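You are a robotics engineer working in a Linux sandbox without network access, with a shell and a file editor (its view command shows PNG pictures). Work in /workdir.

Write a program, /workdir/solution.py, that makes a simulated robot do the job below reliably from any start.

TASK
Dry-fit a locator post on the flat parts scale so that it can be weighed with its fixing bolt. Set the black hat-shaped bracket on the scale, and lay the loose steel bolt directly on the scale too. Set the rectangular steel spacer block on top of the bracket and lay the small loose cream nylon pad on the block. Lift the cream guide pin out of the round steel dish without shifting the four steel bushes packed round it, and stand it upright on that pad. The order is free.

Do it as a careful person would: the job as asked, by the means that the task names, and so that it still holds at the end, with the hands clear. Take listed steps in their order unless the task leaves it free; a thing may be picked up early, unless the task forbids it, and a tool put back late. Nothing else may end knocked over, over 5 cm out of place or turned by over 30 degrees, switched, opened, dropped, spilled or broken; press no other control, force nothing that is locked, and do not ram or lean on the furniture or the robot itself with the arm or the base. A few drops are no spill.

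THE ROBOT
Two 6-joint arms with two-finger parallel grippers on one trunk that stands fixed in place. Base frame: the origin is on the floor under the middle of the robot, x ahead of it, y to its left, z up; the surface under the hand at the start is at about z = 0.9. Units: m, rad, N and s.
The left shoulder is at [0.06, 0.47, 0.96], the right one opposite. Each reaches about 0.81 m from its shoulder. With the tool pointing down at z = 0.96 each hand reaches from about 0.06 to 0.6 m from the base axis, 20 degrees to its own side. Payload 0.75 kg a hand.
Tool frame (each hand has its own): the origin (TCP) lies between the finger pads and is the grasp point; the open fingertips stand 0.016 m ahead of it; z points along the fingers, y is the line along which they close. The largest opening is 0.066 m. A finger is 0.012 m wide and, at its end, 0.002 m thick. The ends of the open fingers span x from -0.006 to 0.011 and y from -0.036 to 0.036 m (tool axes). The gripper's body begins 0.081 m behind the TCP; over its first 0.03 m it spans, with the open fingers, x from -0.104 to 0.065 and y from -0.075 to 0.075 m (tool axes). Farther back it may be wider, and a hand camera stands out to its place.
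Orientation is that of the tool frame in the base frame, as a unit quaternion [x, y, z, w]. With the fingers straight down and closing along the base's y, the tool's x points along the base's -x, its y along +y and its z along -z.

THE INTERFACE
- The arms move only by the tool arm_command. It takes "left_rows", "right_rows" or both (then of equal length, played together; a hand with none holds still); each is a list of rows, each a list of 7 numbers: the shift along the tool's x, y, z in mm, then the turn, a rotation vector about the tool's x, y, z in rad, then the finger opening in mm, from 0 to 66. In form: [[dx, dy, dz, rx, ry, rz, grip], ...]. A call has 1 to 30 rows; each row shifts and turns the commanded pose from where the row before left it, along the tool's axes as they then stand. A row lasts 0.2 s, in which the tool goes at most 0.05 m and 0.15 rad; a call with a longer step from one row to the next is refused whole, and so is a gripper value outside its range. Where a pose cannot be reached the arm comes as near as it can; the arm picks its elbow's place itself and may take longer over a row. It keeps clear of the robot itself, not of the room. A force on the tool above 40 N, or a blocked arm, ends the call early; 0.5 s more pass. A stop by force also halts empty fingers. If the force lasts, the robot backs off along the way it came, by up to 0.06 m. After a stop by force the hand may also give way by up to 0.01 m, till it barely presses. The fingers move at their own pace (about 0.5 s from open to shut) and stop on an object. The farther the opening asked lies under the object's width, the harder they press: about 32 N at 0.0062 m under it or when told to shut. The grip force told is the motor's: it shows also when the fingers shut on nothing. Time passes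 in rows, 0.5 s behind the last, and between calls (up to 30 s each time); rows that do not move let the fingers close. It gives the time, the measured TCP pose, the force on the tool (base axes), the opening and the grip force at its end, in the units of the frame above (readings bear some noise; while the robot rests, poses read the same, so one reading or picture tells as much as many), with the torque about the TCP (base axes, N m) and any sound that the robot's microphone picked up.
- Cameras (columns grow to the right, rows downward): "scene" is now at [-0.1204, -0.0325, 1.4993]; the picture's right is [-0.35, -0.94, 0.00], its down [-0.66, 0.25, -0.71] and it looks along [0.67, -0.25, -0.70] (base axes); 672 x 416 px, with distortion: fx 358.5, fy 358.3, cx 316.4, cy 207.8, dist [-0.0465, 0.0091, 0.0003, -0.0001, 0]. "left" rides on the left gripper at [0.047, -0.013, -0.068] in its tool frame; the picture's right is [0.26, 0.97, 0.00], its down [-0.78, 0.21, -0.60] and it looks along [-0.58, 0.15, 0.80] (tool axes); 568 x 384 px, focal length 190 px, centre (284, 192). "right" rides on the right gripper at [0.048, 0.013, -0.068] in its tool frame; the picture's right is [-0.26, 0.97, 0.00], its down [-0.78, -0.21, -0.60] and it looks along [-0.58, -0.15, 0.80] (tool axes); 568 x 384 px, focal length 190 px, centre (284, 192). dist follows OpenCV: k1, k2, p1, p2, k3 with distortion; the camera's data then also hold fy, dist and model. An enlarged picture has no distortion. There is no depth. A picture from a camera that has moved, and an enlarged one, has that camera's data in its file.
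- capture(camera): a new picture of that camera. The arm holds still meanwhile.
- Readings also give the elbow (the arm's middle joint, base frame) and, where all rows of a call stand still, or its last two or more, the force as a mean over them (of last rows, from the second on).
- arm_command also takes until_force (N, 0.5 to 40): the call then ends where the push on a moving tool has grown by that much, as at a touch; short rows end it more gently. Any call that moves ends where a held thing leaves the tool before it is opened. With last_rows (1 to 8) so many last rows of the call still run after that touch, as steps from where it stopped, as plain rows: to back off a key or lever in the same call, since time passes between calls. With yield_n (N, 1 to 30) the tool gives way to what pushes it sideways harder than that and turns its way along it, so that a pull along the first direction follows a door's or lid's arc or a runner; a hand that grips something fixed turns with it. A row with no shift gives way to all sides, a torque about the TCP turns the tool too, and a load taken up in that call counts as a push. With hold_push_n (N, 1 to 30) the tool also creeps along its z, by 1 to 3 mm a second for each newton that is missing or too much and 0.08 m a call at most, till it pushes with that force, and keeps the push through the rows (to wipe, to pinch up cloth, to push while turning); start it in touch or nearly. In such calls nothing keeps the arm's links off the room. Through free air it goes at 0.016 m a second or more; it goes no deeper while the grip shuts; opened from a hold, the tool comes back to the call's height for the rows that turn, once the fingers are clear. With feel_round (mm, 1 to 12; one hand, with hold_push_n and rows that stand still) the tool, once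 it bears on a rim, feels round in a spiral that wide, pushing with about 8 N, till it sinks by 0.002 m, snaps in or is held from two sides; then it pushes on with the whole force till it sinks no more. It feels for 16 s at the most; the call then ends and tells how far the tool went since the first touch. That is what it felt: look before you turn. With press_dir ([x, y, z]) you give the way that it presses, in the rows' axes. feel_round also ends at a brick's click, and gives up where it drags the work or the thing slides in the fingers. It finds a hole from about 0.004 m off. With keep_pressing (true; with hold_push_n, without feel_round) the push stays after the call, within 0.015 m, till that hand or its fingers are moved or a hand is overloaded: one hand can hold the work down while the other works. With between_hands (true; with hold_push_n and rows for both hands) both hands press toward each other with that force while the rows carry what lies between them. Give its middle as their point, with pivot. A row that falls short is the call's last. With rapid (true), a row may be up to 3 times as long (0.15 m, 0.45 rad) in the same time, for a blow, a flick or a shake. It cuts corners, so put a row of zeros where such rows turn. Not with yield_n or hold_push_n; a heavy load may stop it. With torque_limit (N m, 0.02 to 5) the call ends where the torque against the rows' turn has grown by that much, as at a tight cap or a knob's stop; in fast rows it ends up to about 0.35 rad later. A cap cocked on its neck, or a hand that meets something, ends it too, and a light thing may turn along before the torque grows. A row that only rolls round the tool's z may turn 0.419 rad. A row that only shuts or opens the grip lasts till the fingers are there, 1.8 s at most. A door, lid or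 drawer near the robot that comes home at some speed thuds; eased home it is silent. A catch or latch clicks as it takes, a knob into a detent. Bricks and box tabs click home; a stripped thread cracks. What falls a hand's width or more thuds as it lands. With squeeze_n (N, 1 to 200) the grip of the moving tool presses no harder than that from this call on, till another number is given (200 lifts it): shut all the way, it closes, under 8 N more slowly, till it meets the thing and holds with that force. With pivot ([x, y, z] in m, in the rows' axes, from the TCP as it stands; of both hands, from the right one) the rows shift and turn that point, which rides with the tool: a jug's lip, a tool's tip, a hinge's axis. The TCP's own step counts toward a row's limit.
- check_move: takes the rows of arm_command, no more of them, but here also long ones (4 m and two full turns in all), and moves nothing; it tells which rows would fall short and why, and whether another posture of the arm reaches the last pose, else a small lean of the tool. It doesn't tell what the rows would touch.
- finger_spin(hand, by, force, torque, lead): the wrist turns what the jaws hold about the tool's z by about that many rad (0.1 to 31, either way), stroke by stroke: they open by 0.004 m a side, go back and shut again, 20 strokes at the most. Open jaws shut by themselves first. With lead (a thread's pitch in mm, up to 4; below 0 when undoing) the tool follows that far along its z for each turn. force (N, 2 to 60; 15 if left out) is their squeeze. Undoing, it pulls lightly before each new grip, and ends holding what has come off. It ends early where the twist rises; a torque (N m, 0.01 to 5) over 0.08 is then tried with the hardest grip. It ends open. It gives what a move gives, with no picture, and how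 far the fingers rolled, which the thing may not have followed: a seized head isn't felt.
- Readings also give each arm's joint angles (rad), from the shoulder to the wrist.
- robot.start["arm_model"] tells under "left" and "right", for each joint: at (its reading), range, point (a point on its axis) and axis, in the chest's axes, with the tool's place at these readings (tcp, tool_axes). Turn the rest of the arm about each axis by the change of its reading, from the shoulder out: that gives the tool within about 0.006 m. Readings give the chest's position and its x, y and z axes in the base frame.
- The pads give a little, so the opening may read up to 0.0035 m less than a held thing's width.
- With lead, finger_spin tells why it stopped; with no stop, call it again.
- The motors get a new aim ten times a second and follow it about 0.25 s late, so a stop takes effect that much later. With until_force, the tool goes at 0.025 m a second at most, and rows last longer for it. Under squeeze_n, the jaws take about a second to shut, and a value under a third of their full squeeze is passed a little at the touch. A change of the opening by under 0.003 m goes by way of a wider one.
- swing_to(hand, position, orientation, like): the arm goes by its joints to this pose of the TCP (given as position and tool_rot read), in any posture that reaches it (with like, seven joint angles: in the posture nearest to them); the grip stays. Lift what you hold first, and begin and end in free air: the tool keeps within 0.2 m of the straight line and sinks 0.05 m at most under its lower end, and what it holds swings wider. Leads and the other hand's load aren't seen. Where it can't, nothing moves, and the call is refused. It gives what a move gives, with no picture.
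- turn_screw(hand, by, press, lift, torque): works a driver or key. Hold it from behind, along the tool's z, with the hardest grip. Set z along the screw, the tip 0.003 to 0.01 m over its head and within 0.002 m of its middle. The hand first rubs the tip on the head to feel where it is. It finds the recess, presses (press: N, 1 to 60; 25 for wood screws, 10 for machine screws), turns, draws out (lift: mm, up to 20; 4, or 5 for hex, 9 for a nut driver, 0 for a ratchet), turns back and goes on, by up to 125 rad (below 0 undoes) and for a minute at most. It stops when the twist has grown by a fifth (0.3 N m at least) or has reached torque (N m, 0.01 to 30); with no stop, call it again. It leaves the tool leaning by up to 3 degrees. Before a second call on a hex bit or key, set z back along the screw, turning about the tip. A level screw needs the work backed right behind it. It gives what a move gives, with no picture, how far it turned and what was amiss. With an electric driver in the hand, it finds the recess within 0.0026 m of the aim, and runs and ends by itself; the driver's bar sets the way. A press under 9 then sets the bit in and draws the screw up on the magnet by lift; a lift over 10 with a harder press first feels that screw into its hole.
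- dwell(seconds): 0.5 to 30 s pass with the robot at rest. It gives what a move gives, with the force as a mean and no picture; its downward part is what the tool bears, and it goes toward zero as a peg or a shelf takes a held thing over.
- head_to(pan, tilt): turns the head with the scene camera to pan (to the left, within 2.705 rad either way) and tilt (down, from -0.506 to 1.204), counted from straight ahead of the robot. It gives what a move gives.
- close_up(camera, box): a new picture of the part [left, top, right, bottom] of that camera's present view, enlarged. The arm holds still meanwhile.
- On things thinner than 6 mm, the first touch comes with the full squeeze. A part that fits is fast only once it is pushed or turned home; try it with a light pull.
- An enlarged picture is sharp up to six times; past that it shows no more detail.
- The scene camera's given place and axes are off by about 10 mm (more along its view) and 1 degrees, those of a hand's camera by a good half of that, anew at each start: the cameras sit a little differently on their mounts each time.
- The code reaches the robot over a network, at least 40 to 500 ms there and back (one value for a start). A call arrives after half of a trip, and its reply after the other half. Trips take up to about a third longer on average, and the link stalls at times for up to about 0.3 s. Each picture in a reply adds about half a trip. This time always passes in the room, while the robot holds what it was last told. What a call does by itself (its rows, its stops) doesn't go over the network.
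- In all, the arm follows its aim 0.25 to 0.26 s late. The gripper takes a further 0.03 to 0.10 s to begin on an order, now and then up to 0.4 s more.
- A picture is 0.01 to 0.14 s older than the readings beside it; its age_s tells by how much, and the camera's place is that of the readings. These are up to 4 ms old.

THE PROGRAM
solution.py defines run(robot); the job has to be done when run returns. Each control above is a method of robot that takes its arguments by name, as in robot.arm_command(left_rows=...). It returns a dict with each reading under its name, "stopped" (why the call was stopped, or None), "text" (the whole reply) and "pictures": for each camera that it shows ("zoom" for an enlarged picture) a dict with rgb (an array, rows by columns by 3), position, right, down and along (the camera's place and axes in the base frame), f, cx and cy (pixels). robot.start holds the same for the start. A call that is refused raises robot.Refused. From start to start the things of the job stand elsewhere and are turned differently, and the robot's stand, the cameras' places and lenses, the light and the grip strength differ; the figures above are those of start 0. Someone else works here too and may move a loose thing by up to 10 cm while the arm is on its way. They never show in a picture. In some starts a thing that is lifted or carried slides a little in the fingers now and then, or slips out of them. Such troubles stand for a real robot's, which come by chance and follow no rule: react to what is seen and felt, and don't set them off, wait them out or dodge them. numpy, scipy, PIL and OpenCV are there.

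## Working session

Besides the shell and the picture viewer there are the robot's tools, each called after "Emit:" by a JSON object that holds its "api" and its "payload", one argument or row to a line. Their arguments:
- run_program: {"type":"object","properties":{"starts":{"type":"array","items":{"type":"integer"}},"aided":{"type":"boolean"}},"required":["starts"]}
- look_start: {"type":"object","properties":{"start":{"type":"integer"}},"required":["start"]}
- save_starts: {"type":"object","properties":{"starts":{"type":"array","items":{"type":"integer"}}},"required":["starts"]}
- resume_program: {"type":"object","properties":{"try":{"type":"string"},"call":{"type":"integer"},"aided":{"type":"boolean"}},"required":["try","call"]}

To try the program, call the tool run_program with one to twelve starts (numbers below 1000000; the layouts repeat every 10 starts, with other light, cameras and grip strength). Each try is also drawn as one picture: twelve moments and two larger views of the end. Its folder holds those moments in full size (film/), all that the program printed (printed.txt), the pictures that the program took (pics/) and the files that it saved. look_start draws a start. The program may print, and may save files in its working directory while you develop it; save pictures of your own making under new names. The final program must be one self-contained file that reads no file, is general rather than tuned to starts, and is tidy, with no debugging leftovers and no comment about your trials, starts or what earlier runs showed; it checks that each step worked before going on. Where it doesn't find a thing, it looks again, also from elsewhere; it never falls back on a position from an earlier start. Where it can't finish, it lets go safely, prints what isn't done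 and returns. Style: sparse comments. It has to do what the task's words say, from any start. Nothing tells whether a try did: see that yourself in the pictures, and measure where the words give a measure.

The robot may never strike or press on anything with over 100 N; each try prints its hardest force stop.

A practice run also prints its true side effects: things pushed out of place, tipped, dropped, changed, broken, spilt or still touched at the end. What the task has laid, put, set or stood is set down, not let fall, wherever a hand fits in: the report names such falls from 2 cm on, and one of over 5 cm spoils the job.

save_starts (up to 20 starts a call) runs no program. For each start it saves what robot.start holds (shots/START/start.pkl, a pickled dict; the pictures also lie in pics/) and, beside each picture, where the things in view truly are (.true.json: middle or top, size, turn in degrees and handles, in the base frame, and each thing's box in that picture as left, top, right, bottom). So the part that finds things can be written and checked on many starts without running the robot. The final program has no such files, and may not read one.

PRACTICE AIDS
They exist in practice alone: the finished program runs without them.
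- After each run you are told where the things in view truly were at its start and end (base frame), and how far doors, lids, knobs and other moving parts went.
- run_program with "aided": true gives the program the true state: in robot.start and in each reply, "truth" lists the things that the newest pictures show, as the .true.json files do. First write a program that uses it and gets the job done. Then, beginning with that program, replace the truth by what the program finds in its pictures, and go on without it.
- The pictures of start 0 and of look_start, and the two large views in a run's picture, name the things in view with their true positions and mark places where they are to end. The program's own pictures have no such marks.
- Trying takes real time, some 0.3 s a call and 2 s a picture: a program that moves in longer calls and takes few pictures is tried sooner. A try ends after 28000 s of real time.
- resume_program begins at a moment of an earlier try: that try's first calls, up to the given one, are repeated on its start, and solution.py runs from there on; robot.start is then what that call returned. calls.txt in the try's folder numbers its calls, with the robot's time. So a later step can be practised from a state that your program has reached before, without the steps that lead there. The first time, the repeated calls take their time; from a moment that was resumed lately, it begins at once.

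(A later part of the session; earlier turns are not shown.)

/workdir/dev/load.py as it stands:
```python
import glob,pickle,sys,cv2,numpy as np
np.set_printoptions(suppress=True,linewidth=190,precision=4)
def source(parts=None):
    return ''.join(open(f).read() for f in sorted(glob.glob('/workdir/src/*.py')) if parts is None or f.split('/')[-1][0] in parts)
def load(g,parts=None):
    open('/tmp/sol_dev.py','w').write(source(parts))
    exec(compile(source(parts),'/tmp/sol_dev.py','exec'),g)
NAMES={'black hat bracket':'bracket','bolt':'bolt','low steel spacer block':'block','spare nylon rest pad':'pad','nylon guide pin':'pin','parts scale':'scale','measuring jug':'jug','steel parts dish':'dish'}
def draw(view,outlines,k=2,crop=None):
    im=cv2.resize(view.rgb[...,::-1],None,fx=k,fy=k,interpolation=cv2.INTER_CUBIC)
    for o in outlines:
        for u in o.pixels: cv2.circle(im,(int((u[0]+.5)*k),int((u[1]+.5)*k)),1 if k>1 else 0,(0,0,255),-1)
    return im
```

```bash
cd /workdir && cat src/f_search.py src/g_plan.py
```

```text
# ---------------------------------------------------------------- finding things

PARTS = ("bracket", "bolt", "block", "pad", "pin")
SEARCH_ORDER = ("scale", "dish", "pin", *POSTS, "bracket", "pad", "block", "bolt")
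QUARTER, HALF, FULL = np.pi / 2, np.pi, 2 * np.pi
# The ways a thing can rest, the usual one first, each with the turn after which it looks the same.
SLAB_RESTS = [(rot(), HALF), (rot(x=QUARTER), HALF), (rot(y=QUARTER), HALF),
              (rot(x=0.4), FULL), (rot(y=0.4), FULL), (rot(x=0.75), FULL), (rot(y=0.75), FULL)]
RESTS = dict(scale=[(rot(), FULL)], dish=[(rot(), QUARTER)], bolt=[(rot(), FULL)], **dict.fromkeys(POSTS, [(rot(), 0)]),
             bracket=[(rot(), HALF), (rot(x=QUARTER), FULL), (rot(x=HALF), HALF)], block=SLAB_RESTS, pad=SLAB_RESTS,
             pin=[(rot(), 0), (rot(y=QUARTER), FULL), (rot(y=1.2), FULL), (rot(y=1.9), FULL)])
TILES = ((0.5, -0.18), (0.49, 0.14), (0.49, -0.45))
WIDE, CLOSE = 0.42, 0.15
STRAY = 0.2


def leaning(R):
    return abs(R[2, :3]).max() < 0.99


class Search:
    """Finds things in the pictures and enters them into the world."""

    def __init__(self, world):
        self.world = world
        self.doubted = collections.defaultdict(list)

    def missing(self):
        return [name for name in SEARCH_ORDER if name not in self.world and name not in POSTS]

    def complete(self):
        """Seek the things and the obstacles that are not yet known, from where the head stands."""
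        world = self.world
        tiles = [world.head_view((x, y, BENCH), WIDE) for x, y in TILES]
        for view in tiles:
            world.observe(view)
        for name in SEARCH_ORDER if POSTS[0] not in world else self.missing():
            if name not in world:
                self.find(name, tiles)
        if "jug" not in world and "scale" in world:
            for view in tiles:
                world.observe(view)
            self.jug(tiles[2])

    def haunts(self, name):
        """The places near which a thing may have come to rest in any way."""
        world = self.world
        return world.lost_at[name] + [world.place(home)[:3, 3] for home in ["dish"] * (name == "pin") if home in world]

    def vacant(self, floor, support, near, gaps):
        """Tells for points whether they lie on that level, near one of the places, and within gaps of a neighbour."""
        world = self.world
        neighbours = [name for name in world.loose()
                      if name != "jug" and world.top(name) > floor + 0.005 > world.bottom(name)]

        def aside(name, points):
            return SHAPES[name].distance(apply(inv(world.place(name)), points) * (1, 1, 0))

        def test(points):
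            gap = np.min([np.ones(len(points))] + [aside(name, points) for name in neighbours], 0)
            free = ((points[:, :2] > WORKSPACE[0]) & (points[:, :2] < WORKSPACE[1])).all(1)
            free &= (gap > gaps[0]) & (gap < gaps[1])
            if near:
                free &= np.any([norm(points[:, :2] - place[:2]) < STRAY for place in near], 0)
            return free & (aside(support, points) < 0.02) if support else free

        return test

    def borrowed(self, name, view):
        """Tells for a pose of the thing what share of its outline runs along those of the other things."""
        world, back = self.world, inv(self.world.camera(view))
        others = [Outline(view, SHAPES[other], back @ world.place(other)) for other in world.loose() if other != name]
        taken = KDTree(np.vstack([(-99, -99)] + [outline.pixels for outline in others]))

        def share(T):
            own = Outline(view, SHAPES[name], back @ T)
            return (taken.query(own.pixels)[0] < 1.5 + 0.002 * own.zoom) @ own.lengths / max(own.length, 1)

        return share

    def hits(self, name, views, rests, supports, near):
        world, shape, found = self.world, SHAPES[name], []
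        step = min(0.17, 0.009 / norm(shape.half))
        for view in views:
            borrowed = self.borrowed(name, view)
            for support, (R, period) in itertools.product(supports, rests):
                floor = world.top(support) if support else BENCH
                turns = [rot(z=a) @ R for a in np.arange(0, period + 1e-6, step)]
                gaps = (-0.015, shape.half.max()) if leaning(R) else (0.003, np.inf)
                hits = sweep(view, world.camera(view), shape, turns, floor, self.vacant(floor, support, near, gaps))
                found += [(score * (1 - borrowed(T)), view, T) for score, T in hits]
        return [(view, T) for _, view, T in sorted(found, key=lambda hit: -hit[0])]

    def guesses(self, name, views, around):
        """Views, poses at which they may show the thing and how loosely, the likeliest first."""
        world, flat, haunts = self.world, lying_flat(0.005, 0.1), self.haunts(name)
        if name == "pin" and "dish" in world:
            T = shifted(world.place("dish"), (PIN_SEAT + SHAPES["pin"].half[2] - SHAPES["dish"].half[2]) * UP)
            view = min(views, key=lambda view: view.off_centre(apply(inv(world.camera(view)), T[:3, 3])))
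            yield view, T, (0.002, 0.002, 0.0005, 0.003, 0.003, 0)
        # A standing pin looks like the bench's fixed posts, so it is not sought far and wide.
        for some in (views[:1], views[1:]) * (name != "pin"):
            for view, T in self.hits(name, some, RESTS[name][:1], [None], around)[:3]:
                yield view, T, flat
        if name in PARTS and haunts:
            supports = [None] + [other for other in world.loose() if other in ("scale", "dish", "bracket", *SLABS)]
            hits = self.hits(name, views, RESTS[name], supports, around or haunts)[:6]
            yield from ((view, T, flat) for view, T in hits if not leaning(T))
            yield from ((view, T, anyhow(0.012, 0.2)) for view, T in hits)

    def find(self, name, views, around=()):
        world = self.world
        before, best = world.state, (SURE, None)
        for tried, (view, T, sigma) in enumerate(self.guesses(name, views, around)):
            # Some things look much the same end for end.
            for turn in (0, HALF) if name in ("bolt", "scale") else (0,):
                world.state = before.copy()
                world.suppose(name, view, T @ pose(R=rot(z=turn)), sigma)
                # A thing that is free to tilt fits stray edges more easily.
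                agreement = self.confirm(name, view) - 0.2 * sigma[3]
                if agreement > best[0]:
                    best = (agreement, world.state)
            world.state = before
            del world.holders[name]
            if best[0] > max(CLEAR - 0.01 * tried, SURE):
                break
        if best[1]:
            world.state, world.holders[name] = best[1], None

    def confirm(self, name, view):
        world = self.world
        if not world.observe(view, [name], 0.35)[name] >= 0.35:
            return 0.0
        if view.arm is None and name in PARTS:
            view = world.head_view(world.place(name)[:3, 3], CLOSE)
        world.loosen(name, lying_flat(0.001, 0.02))
        agreement, T = world.observe(view, [name])[name], world.place(name)
        doubts = sum(norm(place - T[:3, 3]) < 0.02 for place in self.doubted[name])
        return agreement - 0.1 * doubts - max(self.borrowed(name, view)(T) - 0.25, 0)

    def doubt(self, name):
        """Forget the thing, and ask for better evidence before finding it at the same place again."""
        self.doubted[name].append(self.world.place(name)[:3, 3])
        self.world.forget(name)

    def verify(self, name):
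        """Forget the thing unless the head sees it at or near its place."""
        world = self.world
        view = world.head_view(world.place(name)[:3, 3], max(CLOSE, 2 * norm(SHAPES[name].half)))
        if world.track(view, [name])[name] < SEEN:
            world.forget(name)

    def jug(self, view):
        world = self.world

        def wanted(points):
            return norm(points[:, :2] - world.place("scale")[:2, 3]) > 0.25

        score, T = tinted_spot(view, world.camera(view), SHAPES["jug"], wanted)
        if score > 0.009:
            world.suppose("jug", view, T, np.zeros(6))


# ---------------------------------------------------------------- planning

SUPPORT = dict(bracket="scale", bolt="scale", block="bracket", pad="block", pin="pad")
PITCHES = np.radians([-40, -25, -12, 0, 12, 22, 32, 40, 46, 51, 58, 65])
SKEWS = (0, -0.1, 0.1, -0.22, 0.22, -0.35, 0.35, -0.47, 0.47)
Grasp = collections.namedtuple("Grasp", "hold width opening cost")


def hover(T, share=1.0):
    """T drawn back along the fingers and raised."""
    away = np.array(T)
    away[..., :3, 3] += share * (0.046 * UP - 0.035 * T[..., :3, 2])
    return away


def crowding(gap):
    return np.inf if gap < 0.0005 else 2.5 * (max(0.018 - gap, 0) / 0.015) ** 2 + 8000 * max(0.003 - gap, 0)


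def fingers_cloud(opening):
    return np.vstack([cloud + (0, side * opening / 2, 0) for cloud, side in zip(FINGER_CLOUDS, SIDES)])


def grips(name, T):
    """Ways to pinch a thing that lies at T: (closing line, point, its depth in the fingers, width, cost)."""
    R, size = T[:3, :3], 2 * SHAPES[name].half
    if name in ("pin", "bolt"):
        axis, width, depth = (R[:, 2], 0.036, 0.006) if name == "pin" else (R[:, 0], 0.0096, 0.012)
        if abs(axis[2]) > 0.8:
            return [(R @ level(ring(1, 24), 0)[i], T[:3, 3] + 0.014 * UP, depth, width, 0) for i in range(12)]
        middle = apply(T, (0, 0, 0.004) if name == "pin" else (-0.006, 0, -0.0015))
        return [(unit(np.cross(axis, UP)), middle + off * axis, depth, width, 200 * abs(off))
                for off in ((0, -0.025, 0.025) if name == "pin" else (0, 0.015))]
    if name == "bracket" and R[2, 2] > 0.8:
        return [(R[:, 1], apply(T, (0, 0, 0.0075)), 0.008, size[1], 0),
                (R[:, 0], apply(T, (0, 0, 0.0055)), 0.0095, 0.0485, 3)]
    above = (size / 2 / abs(R[2]).clip(0.01)).min()
    return [(R[:, i], T[:3, 3] + max(above - 0.009, 0) * UP, 0.01, size[i], 2 * (size[i] > 0.055))
            for i in range(3) if abs(R[2, i]) < 0.5 and size[i] < 0.061]


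class Planner:
    """Chooses how to grip a thing, where to put it and which way to go."""

    def __init__(self, world):
        self.world = world
        self.random = np.random.default_rng(0)

    def gap(self, arm, T, opening, target=None, floor=None):
        """The least room round the arm at T. The fingers may touch the target and come near the floor."""
        world = self.world
        fingers = apply(T, fingers_cloud(opening))
        if floor is None and world.held(arm):
            name = world.held(arm)
            fingers = np.r_[fingers, apply(T @ world.state.get(name), SHAPES[name].cloud())]
        body = np.r_[apply(T, PALM_CLOUD), apply(arm.forearm(arm.joints(T)), FOREARM_CLOUD)]
        both = np.r_[body, fingers]
        gaps = [(both if floor is None else body)[:, 2].min() - BENCH]
        for name in world.loose():
            near = name == target or floor is not None and world.top(name) < floor + 0.003
            gaps.append(SHAPES[name].distance(apply(inv(world.place(name)), body if near else both)).min())
        return min(gaps)

    def room(self, arm, T, opening, name, floor):
        return crowding(min(self.gap(arm, hover(T, share), opening, name, floor) for share in (0, 0.3, 0.6, 1)))

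    def grasps(self, arm, name, doubt):
        """The best ways for the arm to grip the thing; doubt stirs the costs, so that a retry goes another way."""
        world, found = self.world, []
        T, floor = world.place(name), world.bottom(name)
        tips = fingers_cloud(0.0)
        # At the end of its reach the hand may have to take a slab askew, or near its edge.
        skews = SKEWS if name in SLABS else (0,)
        for (line, point, depth, width, cost), skew in itertools.product(grips(name, T), skews):
            chord = width / np.cos(skew) + 0.016 * abs(np.tan(skew))
            if chord > 0.0625:
                continue
            leeway = SHAPES[name].half[:2].sum() - width / 2 * (1 + abs(np.tan(skew))) - 0.009
            backs = (0, leeway / 2, leeway) if name == "pad" and abs(T[2, 2]) > 0.9 else (0,)
            for side, back, pitch in itertools.product(SIDES, backs, PITCHES):
                y = rot(z=skew) @ line * side
                z = unit(y[2] * y - UP)
                R = np.c_[np.cross(y, z), y, z]
                ahead = rot(z=-skew) @ R[:, 0] * -np.sign(pitch)
                R = R @ rot(y=-pitch)
                grasp = pose(point - back * ahead - depth * R[:, 2], R)
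                lowest = apply(grasp, tips)[:, 2].min()
                grasp[2, 3] += max(floor + (0.0025 if width > 0.02 else 0.0015) - lowest, 0)
                total = cost + 0.6 * (pitch - 0.3) ** 2 + 8 * abs(skew) + 110 * back + 400 * max(chord - 0.06, 0)
                found.append((grasp, width, min(chord + 2 * SPARE, WIDEST), total))
        if not found:
            return []
        poses = np.array([grasp[0] for grasp in found])
        costs = np.array([grasp[3] for grasp in found]) + np.maximum(arm.strain(poses), arm.strain(hover(poses)))
        costs += doubt * self.random.random(len(costs))
        chosen = []
        for i in np.argsort(costs)[:np.isfinite(costs).sum()][:600]:
            grasp, width, opening, _ = found[i]
            cost = costs[i] + self.room(arm, grasp, opening, name, floor)
            if np.isfinite(cost):
                chosen.append(Grasp(inv(T) @ grasp, width, opening, cost))
            if sum(other.cost < costs[i] + 2 for other in chosen) >= 50:
                break
        return sorted(chosen, key=lambda grasp: grasp.cost)[:50]

    def seat(self, support):
        """A level frame on top of the support, or on the bench if there is none."""
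        if support is None:
            return pose(BENCH * UP)
        T = self.world.place(support)
        middle = apply(T, (*PAN_MIDDLE, 0)) if support == "scale" else T[:3, 3]
        if support == "pad":
            middle = (middle + 2 * self.world.place("block")[:3, 3]) / 3
        return pose((*middle[:2], self.world.top(support)), rot(z=heading(T[:, 0])))

    def in_place(self, name):
        support = SUPPORT[name]
        T = inv(self.seat(support)) @ self.world.place(name)
        if abs(T[2, 3] - SHAPES[name].half[2]) > 0.004 or abs(T[2, 2]) < 0.97 and name != "bolt":
            return False
        if support == "scale":
            return (abs(apply(T, SHAPES[name].cloud())[:, :2]) < PAN_HALF + 0.003).all()
        return norm(T[:2, 3]) < 0.01

    def spots(self, name, support):
        """Where the thing may end, in the frame of its seat, and what speaks against each place."""
        world, shape, seat = self.world, SHAPES[name], self.seat(support)
        flips = (rot(), rot(x=np.pi)) if name in SLABS else (rot(),)
        middles = lattice((-0.05, 0.05), (-0.06, 0.06), (0, 0), 0.01) if support == "scale" else np.zeros((1, 3))
        footprint = lattice(*np.c_[-shape.half, shape.half][:2], (0, 0), 0.012)
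        neighbours = [other for other in world.loose() if other != name and world.bottom(other) > seat[2, 3] - 0.005]
        for middle, turn, flip in itertools.product(middles, range(24), flips):
            spot = pose(middle + shape.half * UP, rot(z=turn * np.pi / 12) @ flip)
            cost = 0.0 if turn % 6 == 0 or name == "pin" else 0.3 if support == "scale" else 2.0
            if support == "scale":
                points = apply(spot, footprint)
                margins = np.r_[PAN_HALF - points[:, :2].max(0), PAN_HALF + points[:, :2].min(0)]
                if margins.min() < 0.006:
                    continue
                cost += (max(0.016 - margins.min(), 0) / 0.01) ** 2
                for other in neighbours:
                    cost += crowding(SHAPES[other].distance(apply(inv(world.place(other)) @ seat, points)).min() / 2)
                if name == "bracket":
                    # Leave room for the bolt, and stay within reach of the arm that will bring the pin.
                    far = norm(apply(seat, middle)[:2] - world.arms[1].shoulder[:2])
                    cost += (max(0.062 - margins.max(), 0) / 0.008) ** 2 + (max(far - 0.65, 0) / 0.04) ** 2
                    cost += 8 * norm(middle)
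            yield spot, cost

    def spare_spots(self, name):
        """Free places on the bench where the thing can wait: upright, or else with its top towards the robot."""
        world, shape = self.world, SHAPES[name]
        others = [other for other in world.loose() if other != name]
        for middle in lattice((0.35, 0.55), (-0.44, 0.36), (BENCH, BENCH), 0.04):
            low = [middle + 0.01 * UP]
            gap = min(SHAPES[other].distance(apply(inv(world.place(other)), low))[0] for other in others)
            cost = crowding((gap - norm(shape.half[:2])) / 2) + 10 * norm(middle - world.place(name)[:3, 3])
            for (unusual, (R, _)), turn in itertools.product(enumerate(RESTS[name][:2]), range(12)):
                R = rot(z=turn * np.pi / 6) @ R
                yield pose((*middle[:2], shape.depth(R)), R), cost + 5 * unusual + 3 * R[0, 2]

    def placing(self, arm, name, support, grasps):
        """The cheapest grasp and spot together: (cost, grasp, spot), or None."""
        spots = self.spots(name, support) if support else self.spare_spots(name)
        spots = sorted((spot for spot in spots if np.isfinite(spot[1])), key=lambda spot: spot[1])[:2000]
        if not grasps or not spots:
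            return None
        seat, (spots, costs) = self.seat(support), map(np.array, zip(*spots))
        tools = (seat @ spots)[:, None] @ np.array([grasp.hold for grasp in grasps])
        costs = costs[:, None] + [grasp.cost for grasp in grasps]
        costs += np.maximum(arm.strain(tools), arm.strain(hover(tools, 0.7)))
        costs[tools[..., 2, 2] > -0.3] = np.inf
        best = (np.inf, None, None)
        for index in np.argsort(costs, None)[:400]:
            i, j = np.unravel_index(index, costs.shape)
            if costs[i, j] >= best[0]:
                break
            cost = costs[i, j] + self.room(arm, tools[i, j], grasps[j].opening, name, seat[2, 3])
            if cost < best[0]:
                best = (cost, grasps[j], spots[i])
        return best if np.isfinite(best[0]) else None

    def transfer(self, name, support, doubt):
        """The best arm and grasp, and where they bring the thing: onto the support, or else aside for a new grip."""
        grasps = {arm: self.grasps(arm, name, doubt) for arm in self.world.arms}
        for target in dict.fromkeys((support, None)):
            plans = [(self.placing(arm, name, target, grasps[arm]), arm) for arm in grasps]
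            plans = [(plan[0], arm, plan[1], target) for plan, arm in plans if plan]
            if plans:
                return min(plans, key=lambda plan: plan[0])[1:]
        return None

    def raised(self, arm, T, z):
        T = shifted(T, max(z - T[2, 3], 0) * UP)
        wrist = arm.wrist(T)
        over = norm(wrist[:2]) - np.sqrt(max((LONGEST - 0.002) ** 2 - wrist[2] ** 2, 0.01))
        return shifted(T, -max(over, 0) * unit(wrist * (1, 1, 0)))

    def climb(self, arm, T, z):
        """Joint angles that lead straight up from T, as nearly as their ranges allow."""
        path = np.array([T] + straight(T, self.raised(arm, T, z)))
        return np.unwrap(arm.joints(path), axis=0).clip(*JOINT_RANGE)

    def route(self, arm, goal):
        """Tool poses that lead up, across and down to the goal, as low as is safe, and the room at each."""
        start, best = self.world.tool(arm), (np.inf,)
        ends = [(T[:3, 3], self.gap(arm, T, arm.opening) - 0.002) for T in (start, goal)]
        for rise in (0, 0.015, 0.03, 0.05, 0.08, 0.12, 0.16, 0.2):
            z = max(start[2, 3], goal[2, 3]) + rise
            up, down = self.climb(arm, start, z), self.climb(arm, goal, z)[::-1]
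            count = int(abs(down[0] - up[-1]) @ (20, 16, 12, 4, 8, 3)) + 2
            path = [arm.pose(q) for q in (*up[1:-1], *np.linspace(up[-1], down[0], count), *down[1:])]
            gaps = np.array([self.gap(arm, T, arm.opening) for T in path])
            wanted = [min(0.016, *(gap + 0.3 * norm(T[:2, 3] - at[:2]) for at, gap in ends)) for T in path]
            lack = (wanted - gaps).max()
            if lack < best[0] - 0.001:
                best = (lack, path, gaps)
            if lack <= 0:
                break
        if best[0] > 0.013:
            raise Trouble(f"the {arm.side} hand finds no clear way")
        return best[1:]


def straight(start, end, step=0.012):
    move = np.r_[end[:3, 3] - start[:3, 3], rotvec(end[:3, :3] @ start[:3, :3].T)]
    count = int(max(norm(move[:3]) / step, norm(move[3:]) / 0.1)) + 1
    return [nudged(start, move * (i + 1) / count) for i in range(count)]
```

```bash
cd /workdir && cat src/h_job.py; cat dev/hooks.py dev/replay.py
```

```text
# ---------------------------------------------------------------- the job

# Paces in metres a row.
FAST, CARRY, NEAR, SLOW = 0.035, 0.02, 0.008, 0.004
PARKED = dict(right=(0.21, -0.5, 1.2), left=(0.25, 0.44, 1.2))
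HEAD_POSES = ((-0.22, 0.76), (-0.55, 0.85), (0.2, 0.85))
# Hand poses that overlook a point: turn, pitch, distance short of it and height.
OVERLOOKS = ((0, 0.35, 0.17, 1.1), (-0.5, 0.1, 0.14, 1.09), (0.4, 0.5, 0.12, 1.1), (0, 0.1, 0.2, 1.13),
             (0, 0.6, 0.1, 1.13))
ROUNDS, TRIES = 16, 8


class Job:
    def __init__(self, robot):
        self.world = World(robot)
        self.search = Search(self.world)
        self.planner = Planner(self.world)
        self.parked, self.placed = set(), {"scale"}
        self.tries = collections.Counter()

    # ------------------------------------------------ moving and looking

    def follow(self, arm, path, paces, free=True):
        self.parked.discard(arm)
        arm.drive([self.world.goal(arm, T) for T in path], paces * np.ones(len(path)), free)
        if self.world.held(arm) and not arm.gripping():
            raise Trouble(f"the {self.world.held(arm)} has slipped out of the fingers")

    def travel(self, arm, goal):
        path, gaps = self.planner.route(arm, goal)
        paces = (0.6 * minimum_filter1d(gaps, 3)).clip(0.006, CARRY if self.world.held(arm) else FAST)
        self.follow(arm, path, paces)

    def glide(self, arm, goal, pace=SLOW, free=True):
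        self.follow(arm, straight(self.world.tool(arm), goal), pace, free)

    def park(self, arm):
        if arm not in self.parked:
            goal = pose(PARKED[arm.side], tool_axes(0, 0.2))
            if arm.aim is None:
                arm.swing(goal)
            else:
                self.travel(arm, goal)
            self.parked.add(arm)

    def make_way(self, arm):
        for other in self.world.arms:
            if other is not arm:
                self.park(other)

    def look(self, arm, *needed):
        """Take a picture from the hand; the needed things must be where they were thought to be."""
        world = self.world
        before = [world.state.get(name) for name in needed]
        agreement = world.track(world.hand_view(arm), needed)
        for name in needed:
            if agreement[name] < SEEN:
                if name in world.loose() and name not in self.placed:
                    self.search.doubt(name)
                raise Trouble(f"the {name} is not where it was")
        for name, T in zip(needed, before):
            change = untwist(inv(T) @ world.state.get(name))
            if norm(change[:3]) > 0.006 or norm(change[3:]) > 0.1:
                raise Shifted(f"the {name} has shifted")

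    def overlook(self, arm, point, turn, pitch, short, height):
        yaw = heading(point - arm.shoulder)
        T = pose(point - rot(z=yaw)[:, 0] * short, tool_axes(yaw + turn * np.sign(yaw), pitch))
        for rise in np.arange(0, 0.12, 0.02):
            goal = self.planner.raised(arm, T, height + rise)
            if self.planner.gap(arm, goal, arm.opening) > 0.025:
                break
        self.travel(arm, goal)
        return self.world.hand_view(arm)

    def calibrate(self, arm):
        """Before an arm's first work, learn where its camera and its hand truly are."""
        world = self.world
        for overlook in OVERLOOKS:
            if arm.sightings < 2:
                view = self.overlook(arm, world.place("scale")[:3, 3], *overlook)
                if arm.eye is not arm.told_eye or world.fit_eye(view):
                    arm.sightings += world.observe(view)["scale"] > 0.6
        if arm.sightings < 2:
            raise Trouble(f"the {arm.side} hand's camera does not make out the scale")

    def survey(self):
        """Check where the things are, and seek those that are missing."""
        world, search = self.world, self.search
        world.turn_head(*HEAD_POSES[0])
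        for name in (*PARTS[::-1], "dish", "scale"):
            if name in world and not any(SUPPORT[other] == name and self.done(other) for other in PARTS):
                search.verify(name)
        for head_pose in HEAD_POSES:
            if search.missing():
                world.turn_head(*head_pose)
                search.complete()

    def rummage(self):
        """Seek with the hands' cameras the parts that the head does not see, first where they were lost."""
        world, search = self.world, self.search
        places = [place[:2] for name in search.missing() for place in world.lost_at[name][-1:]]
        for (x, y), turn in itertools.product([*places, *TILES], (0.3, -0.4)):
            if "scale" not in world or not set(search.missing()) & set(PARTS):
                return
            point = np.array([x, y, BENCH])
            arm = min(world.arms, key=lambda arm: norm(arm.shoulder - point))
            try:
                self.make_way(arm)
                self.calibrate(arm)
                view = self.overlook(arm, point, turn, 0.1, np.clip(norm(arm.shoulder - point) - 0.26, 0, 0.16), 1.1)
                world.observe(view)
                for name in search.missing():
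                    search.find(name, [view], [point])
            except Trouble as trouble:
                print(trouble)
                self.free(arm)

    # ------------------------------------------------ picking and putting

    def approach(self, arm, goal, name, tolerance, pace=SLOW):
        """Go to goal(), look at the thing, and correct till the tool is within the tolerance across the fingers."""
        world = self.world
        self.glide(arm, goal(), pace)
        self.look(arm, name)
        for corrections in range(5):
            if corrections and world.tool(arm)[2, 3] - goal()[2, 3] > 0.007:
                raise Trouble(f"something holds the {arm.side} hand up")
            error = untwist(inv(goal()) @ world.tool(arm))
            if abs(error[1]) < tolerance and norm(error[:3]) < 0.0025 and norm(error[3:]) < 0.025:
                return
            self.glide(arm, goal())
        if norm(goal()[:3, 3] - world.tool(arm)[:3, 3]) > 0.005:
            raise Trouble(f"the {arm.side} hand does not settle at its goal")

    def pick(self, name, support):
        """Grip and lift the thing; gives the support that this grip can bring it to."""
        world = self.world
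        self.placed.discard(name)
        plan = self.planner.transfer(name, support, 2 * max(self.tries[name] - 2, 0))
        if plan is None:
            self.search.doubt(name)
            raise Trouble(f"no grip brings the {name} to its place")
        arm, grasp, support = plan
        self.make_way(arm)
        self.calibrate(arm)

        def goal(share):
            return lambda: hover(world.place(name) @ grasp.hold, share)

        self.travel(arm, goal(1)())
        arm.fingers(grasp.opening)
        self.look(arm, name)
        self.approach(arm, goal(0.3), name, min((grasp.opening - grasp.width) / 8, 0.002), NEAR)
        self.approach(arm, goal(0), name, 0.0007 if name == "pin" else 0.002)
        if name == "pin":
            arm.fingers(0.0, 4)
        arm.fingers(0.0)
        if not grasp.width - 0.005 < arm.opening < grasp.opening - 0.003:
            raise Trouble(f"the fingers missed the {name}")
        world.take(arm, name)
        self.glide(arm, self.planner.raised(arm, world.tool(arm), world.tool(arm)[2, 3] + 0.04))
        self.look(arm, name)
        return support

    def put(self, name, support):
        """Set the held thing on the support, or on a free part of the bench if there is none."""
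        world, planner, arm = self.world, self.planner, self.world.holders[name]
        opening = min(arm.opening + 2 * SPARE, WIDEST)
        plan = planner.placing(arm, name, support, [Grasp(inv(world.state.get(name)), arm.opening, opening, 0)])
        if plan is None:
            raise Trouble(f"the {name} cannot be brought to its place as it is held")

        def rest():
            return planner.seat(support) @ plan[2]

        def goal(height):
            return lambda: shifted(rest() @ inv(world.state.get(name)), height * UP)

        def height():
            return world.bottom(name) - planner.seat(support)[2, 3]

        self.travel(arm, goal(0.022)())
        self.look(arm, name, *([support] if support else []))
        self.approach(arm, goal(0.007), name, 0.002)
        for push in (0.001, 0.002, 0.003):
            if height() > 0.0008:
                self.glide(arm, shifted(world.tool(arm), -(height() + push) * UP), free=False)
        self.look(arm, name)
        if height() > 0.006:
            raise Trouble(f"the {name} does not come down")
        world.set_down(name, rest(), lying_flat(0.001, 0.02))
        if support:
            self.placed.add(name)
        arm.fingers(opening)
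        self.glide(arm, hover(world.tool(arm), 0.7), NEAR)
        self.look(arm, name)

    # ------------------------------------------------ the order of work

    def done(self, name):
        if name not in self.world.loose():
            return False
        return name == "scale" or name in self.placed and self.done(SUPPORT[name]) and self.planner.in_place(name)

    def pending(self):
        return [name for name in PARTS if name in self.world and not self.done(name) and self.done(SUPPORT[name])
                and self.tries[name] < TRIES]

    def burden(self, name):
        """The topmost part that lies on the thing, or the thing itself."""
        world = self.world
        for other in set(PARTS) & set(world.loose()) - {name}:
            on_top = world.bottom(other) > max(world.top(name) - 0.005, world.bottom(name) + 0.005)
            if on_top and norm(world.place(other)[:2, 3] - world.place(name)[:2, 3]) < 0.025:
                return self.burden(other)
        return name

    def bring(self, name):
        world = self.world
        self.tries[name] += 1
        first = self.burden(name)
        support = SUPPORT[name] if first == name else None
        for arm in world.arms:
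            if world.held(arm) != first:
                self.free(arm)
        try:
            if world.holders[first] is None:
                support = self.pick(first, support)
            self.put(first, support)
        except Shifted as shift:
            print(shift)

    def free(self, arm):
        """Leave the arm empty and ready to move, whatever it was stopped in."""
        world, name = self.world, self.world.held(arm)
        if name is None and arm.grip == 0:
            arm.fingers(arm.opening + 2 * SPARE)
        if arm.aim is None:
            arm.back_off()
        if name:
            arm.fingers(0.0)
            try:
                if arm.gripping():
                    self.put(name, None)
            except Trouble as trouble:
                print(trouble)
                if arm.gripping():
                    arm.let_go()
                elif arm.aim is None:
                    arm.back_off()
            if world.held(arm):
                world.forget(name)

    def clear(self):
        for arm in self.world.arms:
            if arm not in self.parked:
                self.free(arm)
        self.make_way(None)

    def work(self):
        with contextlib.suppress(Trouble):
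            self.make_way(None)
        for _ in range(ROUNDS):
            try:
                self.clear()
                self.survey()
                if not self.pending():
                    self.rummage()
                if not self.pending():
                    break
                while self.pending():
                    self.bring(self.pending()[0])
            except (Trouble, self.world.robot.Refused) as trouble:
                print(trouble)
        with contextlib.suppress(Trouble):
            self.clear()


def run(robot):
    job = Job(robot)
    job.work()
    for name in PARTS:
        if not job.done(name):
            print(f"not done: the {name} is not on the {SUPPORT[name]}")


# ======== DEV HOOKS (not part of the final program)
import pickle as _pk, time as _time, traceback as _tb, os as _os, sys as _sys
np.set_printoptions(suppress=True, linewidth=200, precision=1)
_NAMES={'black hat bracket':'bracket','bolt':'bolt','low steel spacer block':'block','spare nylon rest pad':'pad','nylon guide pin':'pin','parts scale':'scale'}
class _Log:
    def __init__(s, robot):
        s._r=robot; s.start=robot.start; s.Refused=robot.Refused; s.log=[('start',{},robot.start)]; s.truth={}; s.last=robot.start
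    def __getattr__(s, name):
        def f(**k):
            t0=_time.time()
            try: r=getattr(s._r,name)(**k); _G['rt'][name]=_G['rt'].get(name,0)+_time.time()-t0
            except s.Refused as e:
                s.log.append((name,k,str(e))); raise
            rr=dict(r)
            rr['pictures']={c:dict(p,rgb=cv2.imencode('.png',p['rgb'],[cv2.IMWRITE_PNG_COMPRESSION,1])[1]) for c,p in r.get('pictures',{}).items()}
            s.log.append((name,k,rr))
            if 'left_position' in r: s.last=r
            for t in r.get('truth',[]) or []:
                if t['name'] in _NAMES: s.truth[_NAMES[t['name']]]=(t,len(s.log))
            return r
        return f
_G={'rt':{},'n':0,'draw':False,'out':[]}
def _say(*a):
    _G['out'].append(f"[{len(_G['log'].log)-1}] "+' '.join(str(x) for x in a))
    if _G.get('echo'): _sys.stdout.write(_G['out'][-1]+'\n')
_fit0=Fit.__init__
def _fit(self,*a,**k):
    _fit0(self,*a,**k); _G['fit']=self
Fit.__init__=_fit
def _dump(view):
    if not _G['draw']: return
    im=view.rgb[...,::-1].copy()
    im=cv2.resize(im,None,fx=2,fy=2,interpolation=cv2.INTER_CUBIC)
    for o in _G['fit'].outlines:
        for u in o.pixels: cv2.circle(im,(int((u[0]+.5)*2),int((u[1]+.5)*2)),1,(0,0,255),-1)
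    cv2.imwrite(f"{_G['draw']}/{len(_G['log'].log)-1:03d}.jpg",im)
_obs=World.observe
def _observe(self,view,*a,**k):
    pre={n:self.place(n) for n in self.holders}; pt=self.tool(view.arm) if view.arm else None
    r=_obs(self,view,*a,**k); s=''
    for n,v in list(r.items()):
        if v!=v: continue
        s+=f' {n} {v:.2f}'
        t=_G['log'].truth.get(n)
        if t and t[1]==len(_G['log'].log) and n in self.holders and n!='scale': s+=str(1000*(self.place(n)[:3,3]-t[0]['centre']))
        if self.holders.get(n) is not None:
            d=inv(pt)@pre[n]; e=self.state.get(n); s+=f' inhand{1000*(e[:3,3]-d[:3,3])}{np.degrees(rotvec(e[:3,:3]@d[:3,:3].T))}'
    if view.arm: T=self.tool(view.arm); s+=f' | tool moved {1000*(T[:3,3]-pt[:3,3])}{np.degrees(rotvec(T[:3,:3]@pt[:3,:3].T))}'
    _say('see',view.arm.side if view.arm else 'head',s)
    if r: _dump(view)
    return r
World.observe=_observe
_fe=World.fit_eye
def _fit_eye(self,view):
    r=_fe(self,view); _say('eye',r,_G['fit'].agreement*100,_G['fit'].shift*1000); _dump(view); return r
World.fit_eye=_fit_eye
_dr=Arm.drive
def _drive(self,path,pace,free=True):
    q0=self.q; b0=self.bias.copy()
    try: _dr(self,path,pace,free)
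    finally:
        d=self.pose(self.q)[:3,3]-self.pose(path[-1])[:3,3]
        _say('drive',self.side,f'{1000*norm(self.pose(q0)[:3,3]-self.pose(path[-1])[:3,3]):.0f}mm miss',1000*d,'q',1000*(self.q-path[-1]),'F',np.array(_G['log'].last[self.side+'_ft_force']))
        if self.aim is not None: _G.setdefault('lag',[]).append((self.side,q0,np.array(path),self.aim,self.q,pace,free,b0,self.load))
Arm.drive=_drive
_fi=Arm.fingers
def _fingers(self,*a,**k):
    try: _fi(self,*a,**k)
    finally: _say('fingers',a,self.opening,_G['log'].last[self.side+'_finger_force'])
Arm.fingers=_fingers
_pl=Planner.placing
def _placing(self,arm,name,support,grasps):
    r=_pl(self,arm,name,support,grasps)
    if r:
        T=self.world.place(name)@r[1].hold; S=self.seat(support)@r[2]@r[1].hold
        f=lambda T:f"{1000*T[:3,3]} pitch {np.degrees(np.arctan2(-T[2,0],-T[2,2])):.0f} yaw {np.degrees(heading(T[:,1])-np.pi/2):.0f}"
        _say('plan',name,arm.side,f'cost {r[0]:.1f} ({r[1].cost:.1f}) w {r[1].width}',f(T),'->',f(S))
    return r
Planner.placing=_placing
_tr=Trouble.__init__
def _trouble(self,*a):
    _tr(self,*a); _say('TROUBLE',*a)
Trouble.__init__=_trouble
_run=run
def run(robot):
    log=_G['log']=_Log(robot); t0=_time.time()
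    try: _run(log)
    except Exception: print(_tb.format_exc()[-1500:])
    finally:
        if not _G.get('replay'):
            _pk.dump(log.log,open('log.pkl','wb')); _pk.dump(_G.get('lag',[]),open('lag.pkl','wb')); open('trace.txt','w').write('\n'.join(_G['out'])+'\n')
        print('calls',len(log.log),'real',round(_time.time()-t0),{k:round(v) for k,v in _G['rt'].items() if v>5},[l for l in _G['out'] if 'TROUBLE' in l])
"""python3 dev/replay.py RUN_DIR [upto] : replays logged replies through the present source; draws fits into /tmp/fit"""
import sys,pickle,cv2,os,glob,shutil
sys.path.insert(0,'/workdir/dev')
from load import source
class End(BaseException): pass
class Replay:
    class Refused(Exception): pass
    def __init__(s,log,upto): s.log=log; s.start=log[0][2]; s.i=0; s.upto=upto
    def __getattr__(s,name):
        def f(**k):
            s.i+=1
            if s.i>=min(len(s.log),s.upto+1): raise End
            n,kk,r=s.log[s.i]
            if n!=name: print('DIVERGED',s.i,n,name); raise End
            if isinstance(r,str): raise s.Refused(r)
            return dict(r,pictures={c:dict(p,rgb=cv2.imdecode(p['rgb'],1)) for c,p in r['pictures'].items()})
        return f
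def replay(d,upto=9999,echo=True):
    g={}; src=source()+open('/workdir/dev/hooks.py').read(); open('/tmp/sol_dev.py','w').write(src); exec(compile(src,'/tmp/sol_dev.py','exec'),g)
    shutil.rmtree('/tmp/fit',ignore_errors=True); os.makedirs('/tmp/fit')
    g['_G'].update(replay=True,draw='/tmp/fit',echo=echo)
    J=g['Job'].__init__
    def init(s,r): g['job']=s; J(s,r)
    g['Job'].__init__=init
    try: g['run'](Replay(pickle.load(open(d+'/log.pkl','rb')),upto))
    except End: pass
    return g
if __name__=='__main__': replay(sys.argv[1],int(sys.argv[2]) if len(sys.argv)>2 else 9999)
```

```bash
cd /workdir && free -m; cat /sys/fs/cgroup/memory.max /sys/fs/cgroup/memory.peak /sys/fs/cgroup/memory.events 2>/dev/null; dmesg 2>/dev/null | tail -5; ulimit -a; nproc; ls -la --time-style=full-iso runs/019_start66 runs/019_start75 runs/019_start66/pics | head -70; for s in 64 65 66 67 68 69 70 71 72 73 74 75; do stat -c '%n %y' runs/019_start$s/film.png; done; ps aux --sort=-rss | head -8; df -h /workdir /tmp
```

```text
               total        used        free      shared  buff/cache   available
Mem:            3984         355        3593          13         262        3628
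Swap:              0           0           0
real-time non-blocking time  (microseconds, -R) unlimited
core file size              (blocks, -c) 0
data seg size               (kbytes, -d) unlimited
scheduling priority                 (-e) 0
file size                   (blocks, -f) unlimited
pending signals                     (-i) 15852
max locked memory           (kbytes, -l) 8192
max memory size             (kbytes, -m) unlimited
open files                          (-n) 20000
pipe size                (512 bytes, -p) 8
POSIX message queues         (bytes, -q) 819200
real-time priority                  (-r) 0
stack size                  (kbytes, -s) 8192
cpu time                   (seconds, -t) unlimited
max user processes                  (-u) 15852
virtual memory              (kbytes, -v) unlimited
file locks                          (-x) unlimited
2
runs/019_start66:
total 1292
drwxr-xr-x  4 agent agent    4096 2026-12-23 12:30:56.300867448 +0000 .
drwxr-xr-x 90 agent agent    4096 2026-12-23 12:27:34.880867448 +0000 ..
-rw-r--r--  1 agent agent     323 1970-01-01 00:00:00.000000000 +0000 calls.txt
drwxr-xr-x  2 agent agent    4096 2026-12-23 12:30:55.823450186 +0000 film
-rw-r--r--  1 agent agent 1218695 1970-01-01 00:00:00.000000000 +0000 film.png
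drwxr-xr-x  2 agent agent    4096 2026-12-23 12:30:45.208867448 +0000 pics
-rw-r--r--  1 agent agent       0 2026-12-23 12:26:05.738117534 +0000 printed.txt
-rw-r--r--  1 agent agent   79198 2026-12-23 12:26:05.067466943 +0000 solution.py

runs/019_start66/pics:
total 6096
drwxr-xr-x 2 agent agent   4096 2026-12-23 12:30:45.208867448 +0000 .
drwxr-xr-x 4 agent agent   4096 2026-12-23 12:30:56.300867448 +0000 ..
-rw-r--r-- 1 agent agent    197 1970-01-01 00:00:00.000000000 +0000 000_left.json
-rw-r--r-- 1 agent agent 327048 1970-01-01 00:00:00.000000000 +0000 000_left.png
-rw-r--r-- 1 agent agent    201 1970-01-01 00:00:00.000000000 +0000 000_right.json
-rw-r--r-- 1 agent agent 295427 1970-01-01 00:00:00.000000000 +0000 000_right.png
-rw-r--r-- 1 agent agent    279 1970-01-01 00:00:00.000000000 +0000 000_scene.json
-rw-r--r-- 1 agent agent 394455 1970-01-01 00:00:00.000000000 +0000 000_scene.png
-rw-r--r-- 1 agent agent    280 1970-01-01 00:00:00.000000000 +0000 004_scene.json
-rw-r--r-- 1 agent agent 391945 1970-01-01 00:00:00.000000000 +0000 004_scene.png
-rw-r--r-- 1 agent agent    201 1970-01-01 00:00:00.000000000 +0000 005_zoom.json
-rw-r--r-- 1 agent agent 361299 1970-01-01 00:00:00.000000000 +0000 005_zoom.png
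-rw-r--r-- 1 agent agent    201 1970-01-01 00:00:00.000000000 +0000 006_zoom.json
-rw-r--r-- 1 agent agent 361560 1970-01-01 00:00:00.000000000 +0000 006_zoom.png
-rw-r--r-- 1 agent agent    199 1970-01-01 00:00:00.000000000 +0000 007_zoom.json
-rw-r--r-- 1 agent agent 361729 1970-01-01 00:00:00.000000000 +0000 007_zoom.png
-rw-r--r-- 1 agent agent    203 1970-01-01 00:00:00.000000000 +0000 008_zoom.json
-rw-r--r-- 1 agent agent 353414 1970-01-01 00:00:00.000000000 +0000 008_zoom.png
-rw-r--r-- 1 agent agent    203 1970-01-01 00:00:00.000000000 +0000 010_zoom.json
-rw-r--r-- 1 agent agent 326793 1970-01-01 00:00:00.000000000 +0000 010_zoom.png
-rw-r--r-- 1 agent agent    201 1970-01-01 00:00:00.000000000 +0000 012_zoom.json
-rw-r--r-- 1 agent agent 324901 1970-01-01 00:00:00.000000000 +0000 012_zoom.png
-rw-r--r-- 1 agent agent    203 1970-01-01 00:00:00.000000000 +0000 013_zoom.json
-rw-r--r-- 1 agent agent 323832 1970-01-01 00:00:00.000000000 +0000 013_zoom.png
-rw-r--r-- 1 agent agent    202 1970-01-01 00:00:00.000000000 +0000 015_zoom.json
-rw-r--r-- 1 agent agent 332207 1970-01-01 00:00:00.000000000 +0000 015_zoom.png
-rw-r--r-- 1 agent agent    202 1970-01-01 00:00:00.000000000 +0000 016_zoom.json
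-rw-r--r-- 1 agent agent 325888 1970-01-01 00:00:00.000000000 +0000 016_zoom.png
-rw-r--r-- 1 agent agent    202 1970-01-01 00:00:00.000000000 +0000 017_zoom.json
-rw-r--r-- 1 agent agent 326008 1970-01-01 00:00:00.000000000 +0000 017_zoom.png
-rw-r--r-- 1 agent agent    202 1970-01-01 00:00:00.000000000 +0000 018_zoom.json
-rw-r--r-- 1 agent agent 330635 1970-01-01 00:00:00.000000000 +0000 018_zoom.png
-rw-r--r-- 1 agent agent    202 1970-01-01 00:00:00.000000000 +0000 019_zoom.json
-rw-r--r-- 1 agent agent 330960 1970-01-01 00:00:00.000000000 +0000 019_zoom.png
-rw-r--r-- 1 agent agent    202 1970-01-01 00:00:00.000000000 +0000 020_zoom.json
-rw-r--r-- 1 agent agent 326833 1970-01-01 00:00:00.000000000 +0000 020_zoom.png
-rw-r--r-- 1 agent agent    202 1970-01-01 00:00:00.000000000 +0000 022_zoom.json
-rw-r--r-- 1 agent agent 326506 1970-01-01 00:00:00.000000000 +0000 022_zoom.png

runs/019_start75:
total 1216
drwxr-xr-x  4 agent agent    4096 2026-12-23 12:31:17.336867448 +0000 .
drwxr-xr-x 90 agent agent    4096 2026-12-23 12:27:34.880867448 +0000 ..
-rw-r--r--  1 agent agent     190 1970-01-01 00:00:00.000000000 +0000 calls.txt
drwxr-xr-x  2 agent agent    4096 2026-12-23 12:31:17.084867448 +0000 film
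-rw-r--r--  1 agent agent 1138890 1970-01-01 00:00:00.000000000 +0000 film.png
drwxr-xr-x  2 agent agent    4096 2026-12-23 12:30:59.660867448 +0000 pics
-rw-r--r--  1 agent agent       0 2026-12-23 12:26:48.860867448 +0000 printed.txt
-rw-r--r--  1 agent agent   79198 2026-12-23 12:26:48.101374868 +0000 solution.py
runs/019_start64/film.png 1970-01-01 00:00:00.000000000 +0000
runs/019_start65/film.png 1970-01-01 00:00:00.000000000 +0000
runs/019_start66/film.png 1970-01-01 00:00:00.000000000 +0000
runs/019_start67/film.png 1970-01-01 00:00:00.000000000 +0000
runs/019_start68/film.png 1970-01-01 00:00:00.000000000 +0000
runs/019_start69/film.png 1970-01-01 00:00:00.000000000 +0000
runs/019_start70/film.png 1970-01-01 00:00:00.000000000 +0000
runs/019_start71/film.png 1970-01-01 00:00:00.000000000 +0000
runs/019_start72/film.png 1970-01-01 00:00:00.000000000 +0000
runs/019_start73/film.png 1970-01-01 00:00:00.000000000 +0000
runs/019_start74/film.png 1970-01-01 00:00:00.000000000 +0000
runs/019_start75/film.png 1970-01-01 00:00:00.000000000 +0000
USER       PID %CPU %MEM    VSZ   RSS TTY      STAT START   TIME COMMAND
root         1  0.3  0.2  63276 12176 ?        S<Ll 04:31   1:37 /process_api --firecracker-init --addr 0.0.0.0:2024 --max-ws-buffer-size 32768 --block-local-connections --log-vsock-port 5002 --control-vsock-port 5001 --listen-vsock-port 2024 --tcp-readiness-only --auth-required
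agent    18038  100  0.1   7112  4224 ?        R    13:10   0:00 ps aux --sort=-rss
agent      441  0.0  0.0   6012  3528 ?        Ss   04:31   0:00 bash /dev/fd/3
agent    18016  0.0  0.0   6012  3328 ?        S    13:10   0:00 bash /dev/fd/3
agent    18039  0.0  0.0   7696  3304 ?        S    13:10   0:00 head -8
agent    18017  0.0  0.0   5752  3096 ?        S    13:10   0:00 bash /dev/fd/3
Filesystem      Size  Used Avail Use% Mounted on
/dev/vda        252G  5.2G   76G   7% /
/dev/vda        252G  5.2G   76G   7% /
```

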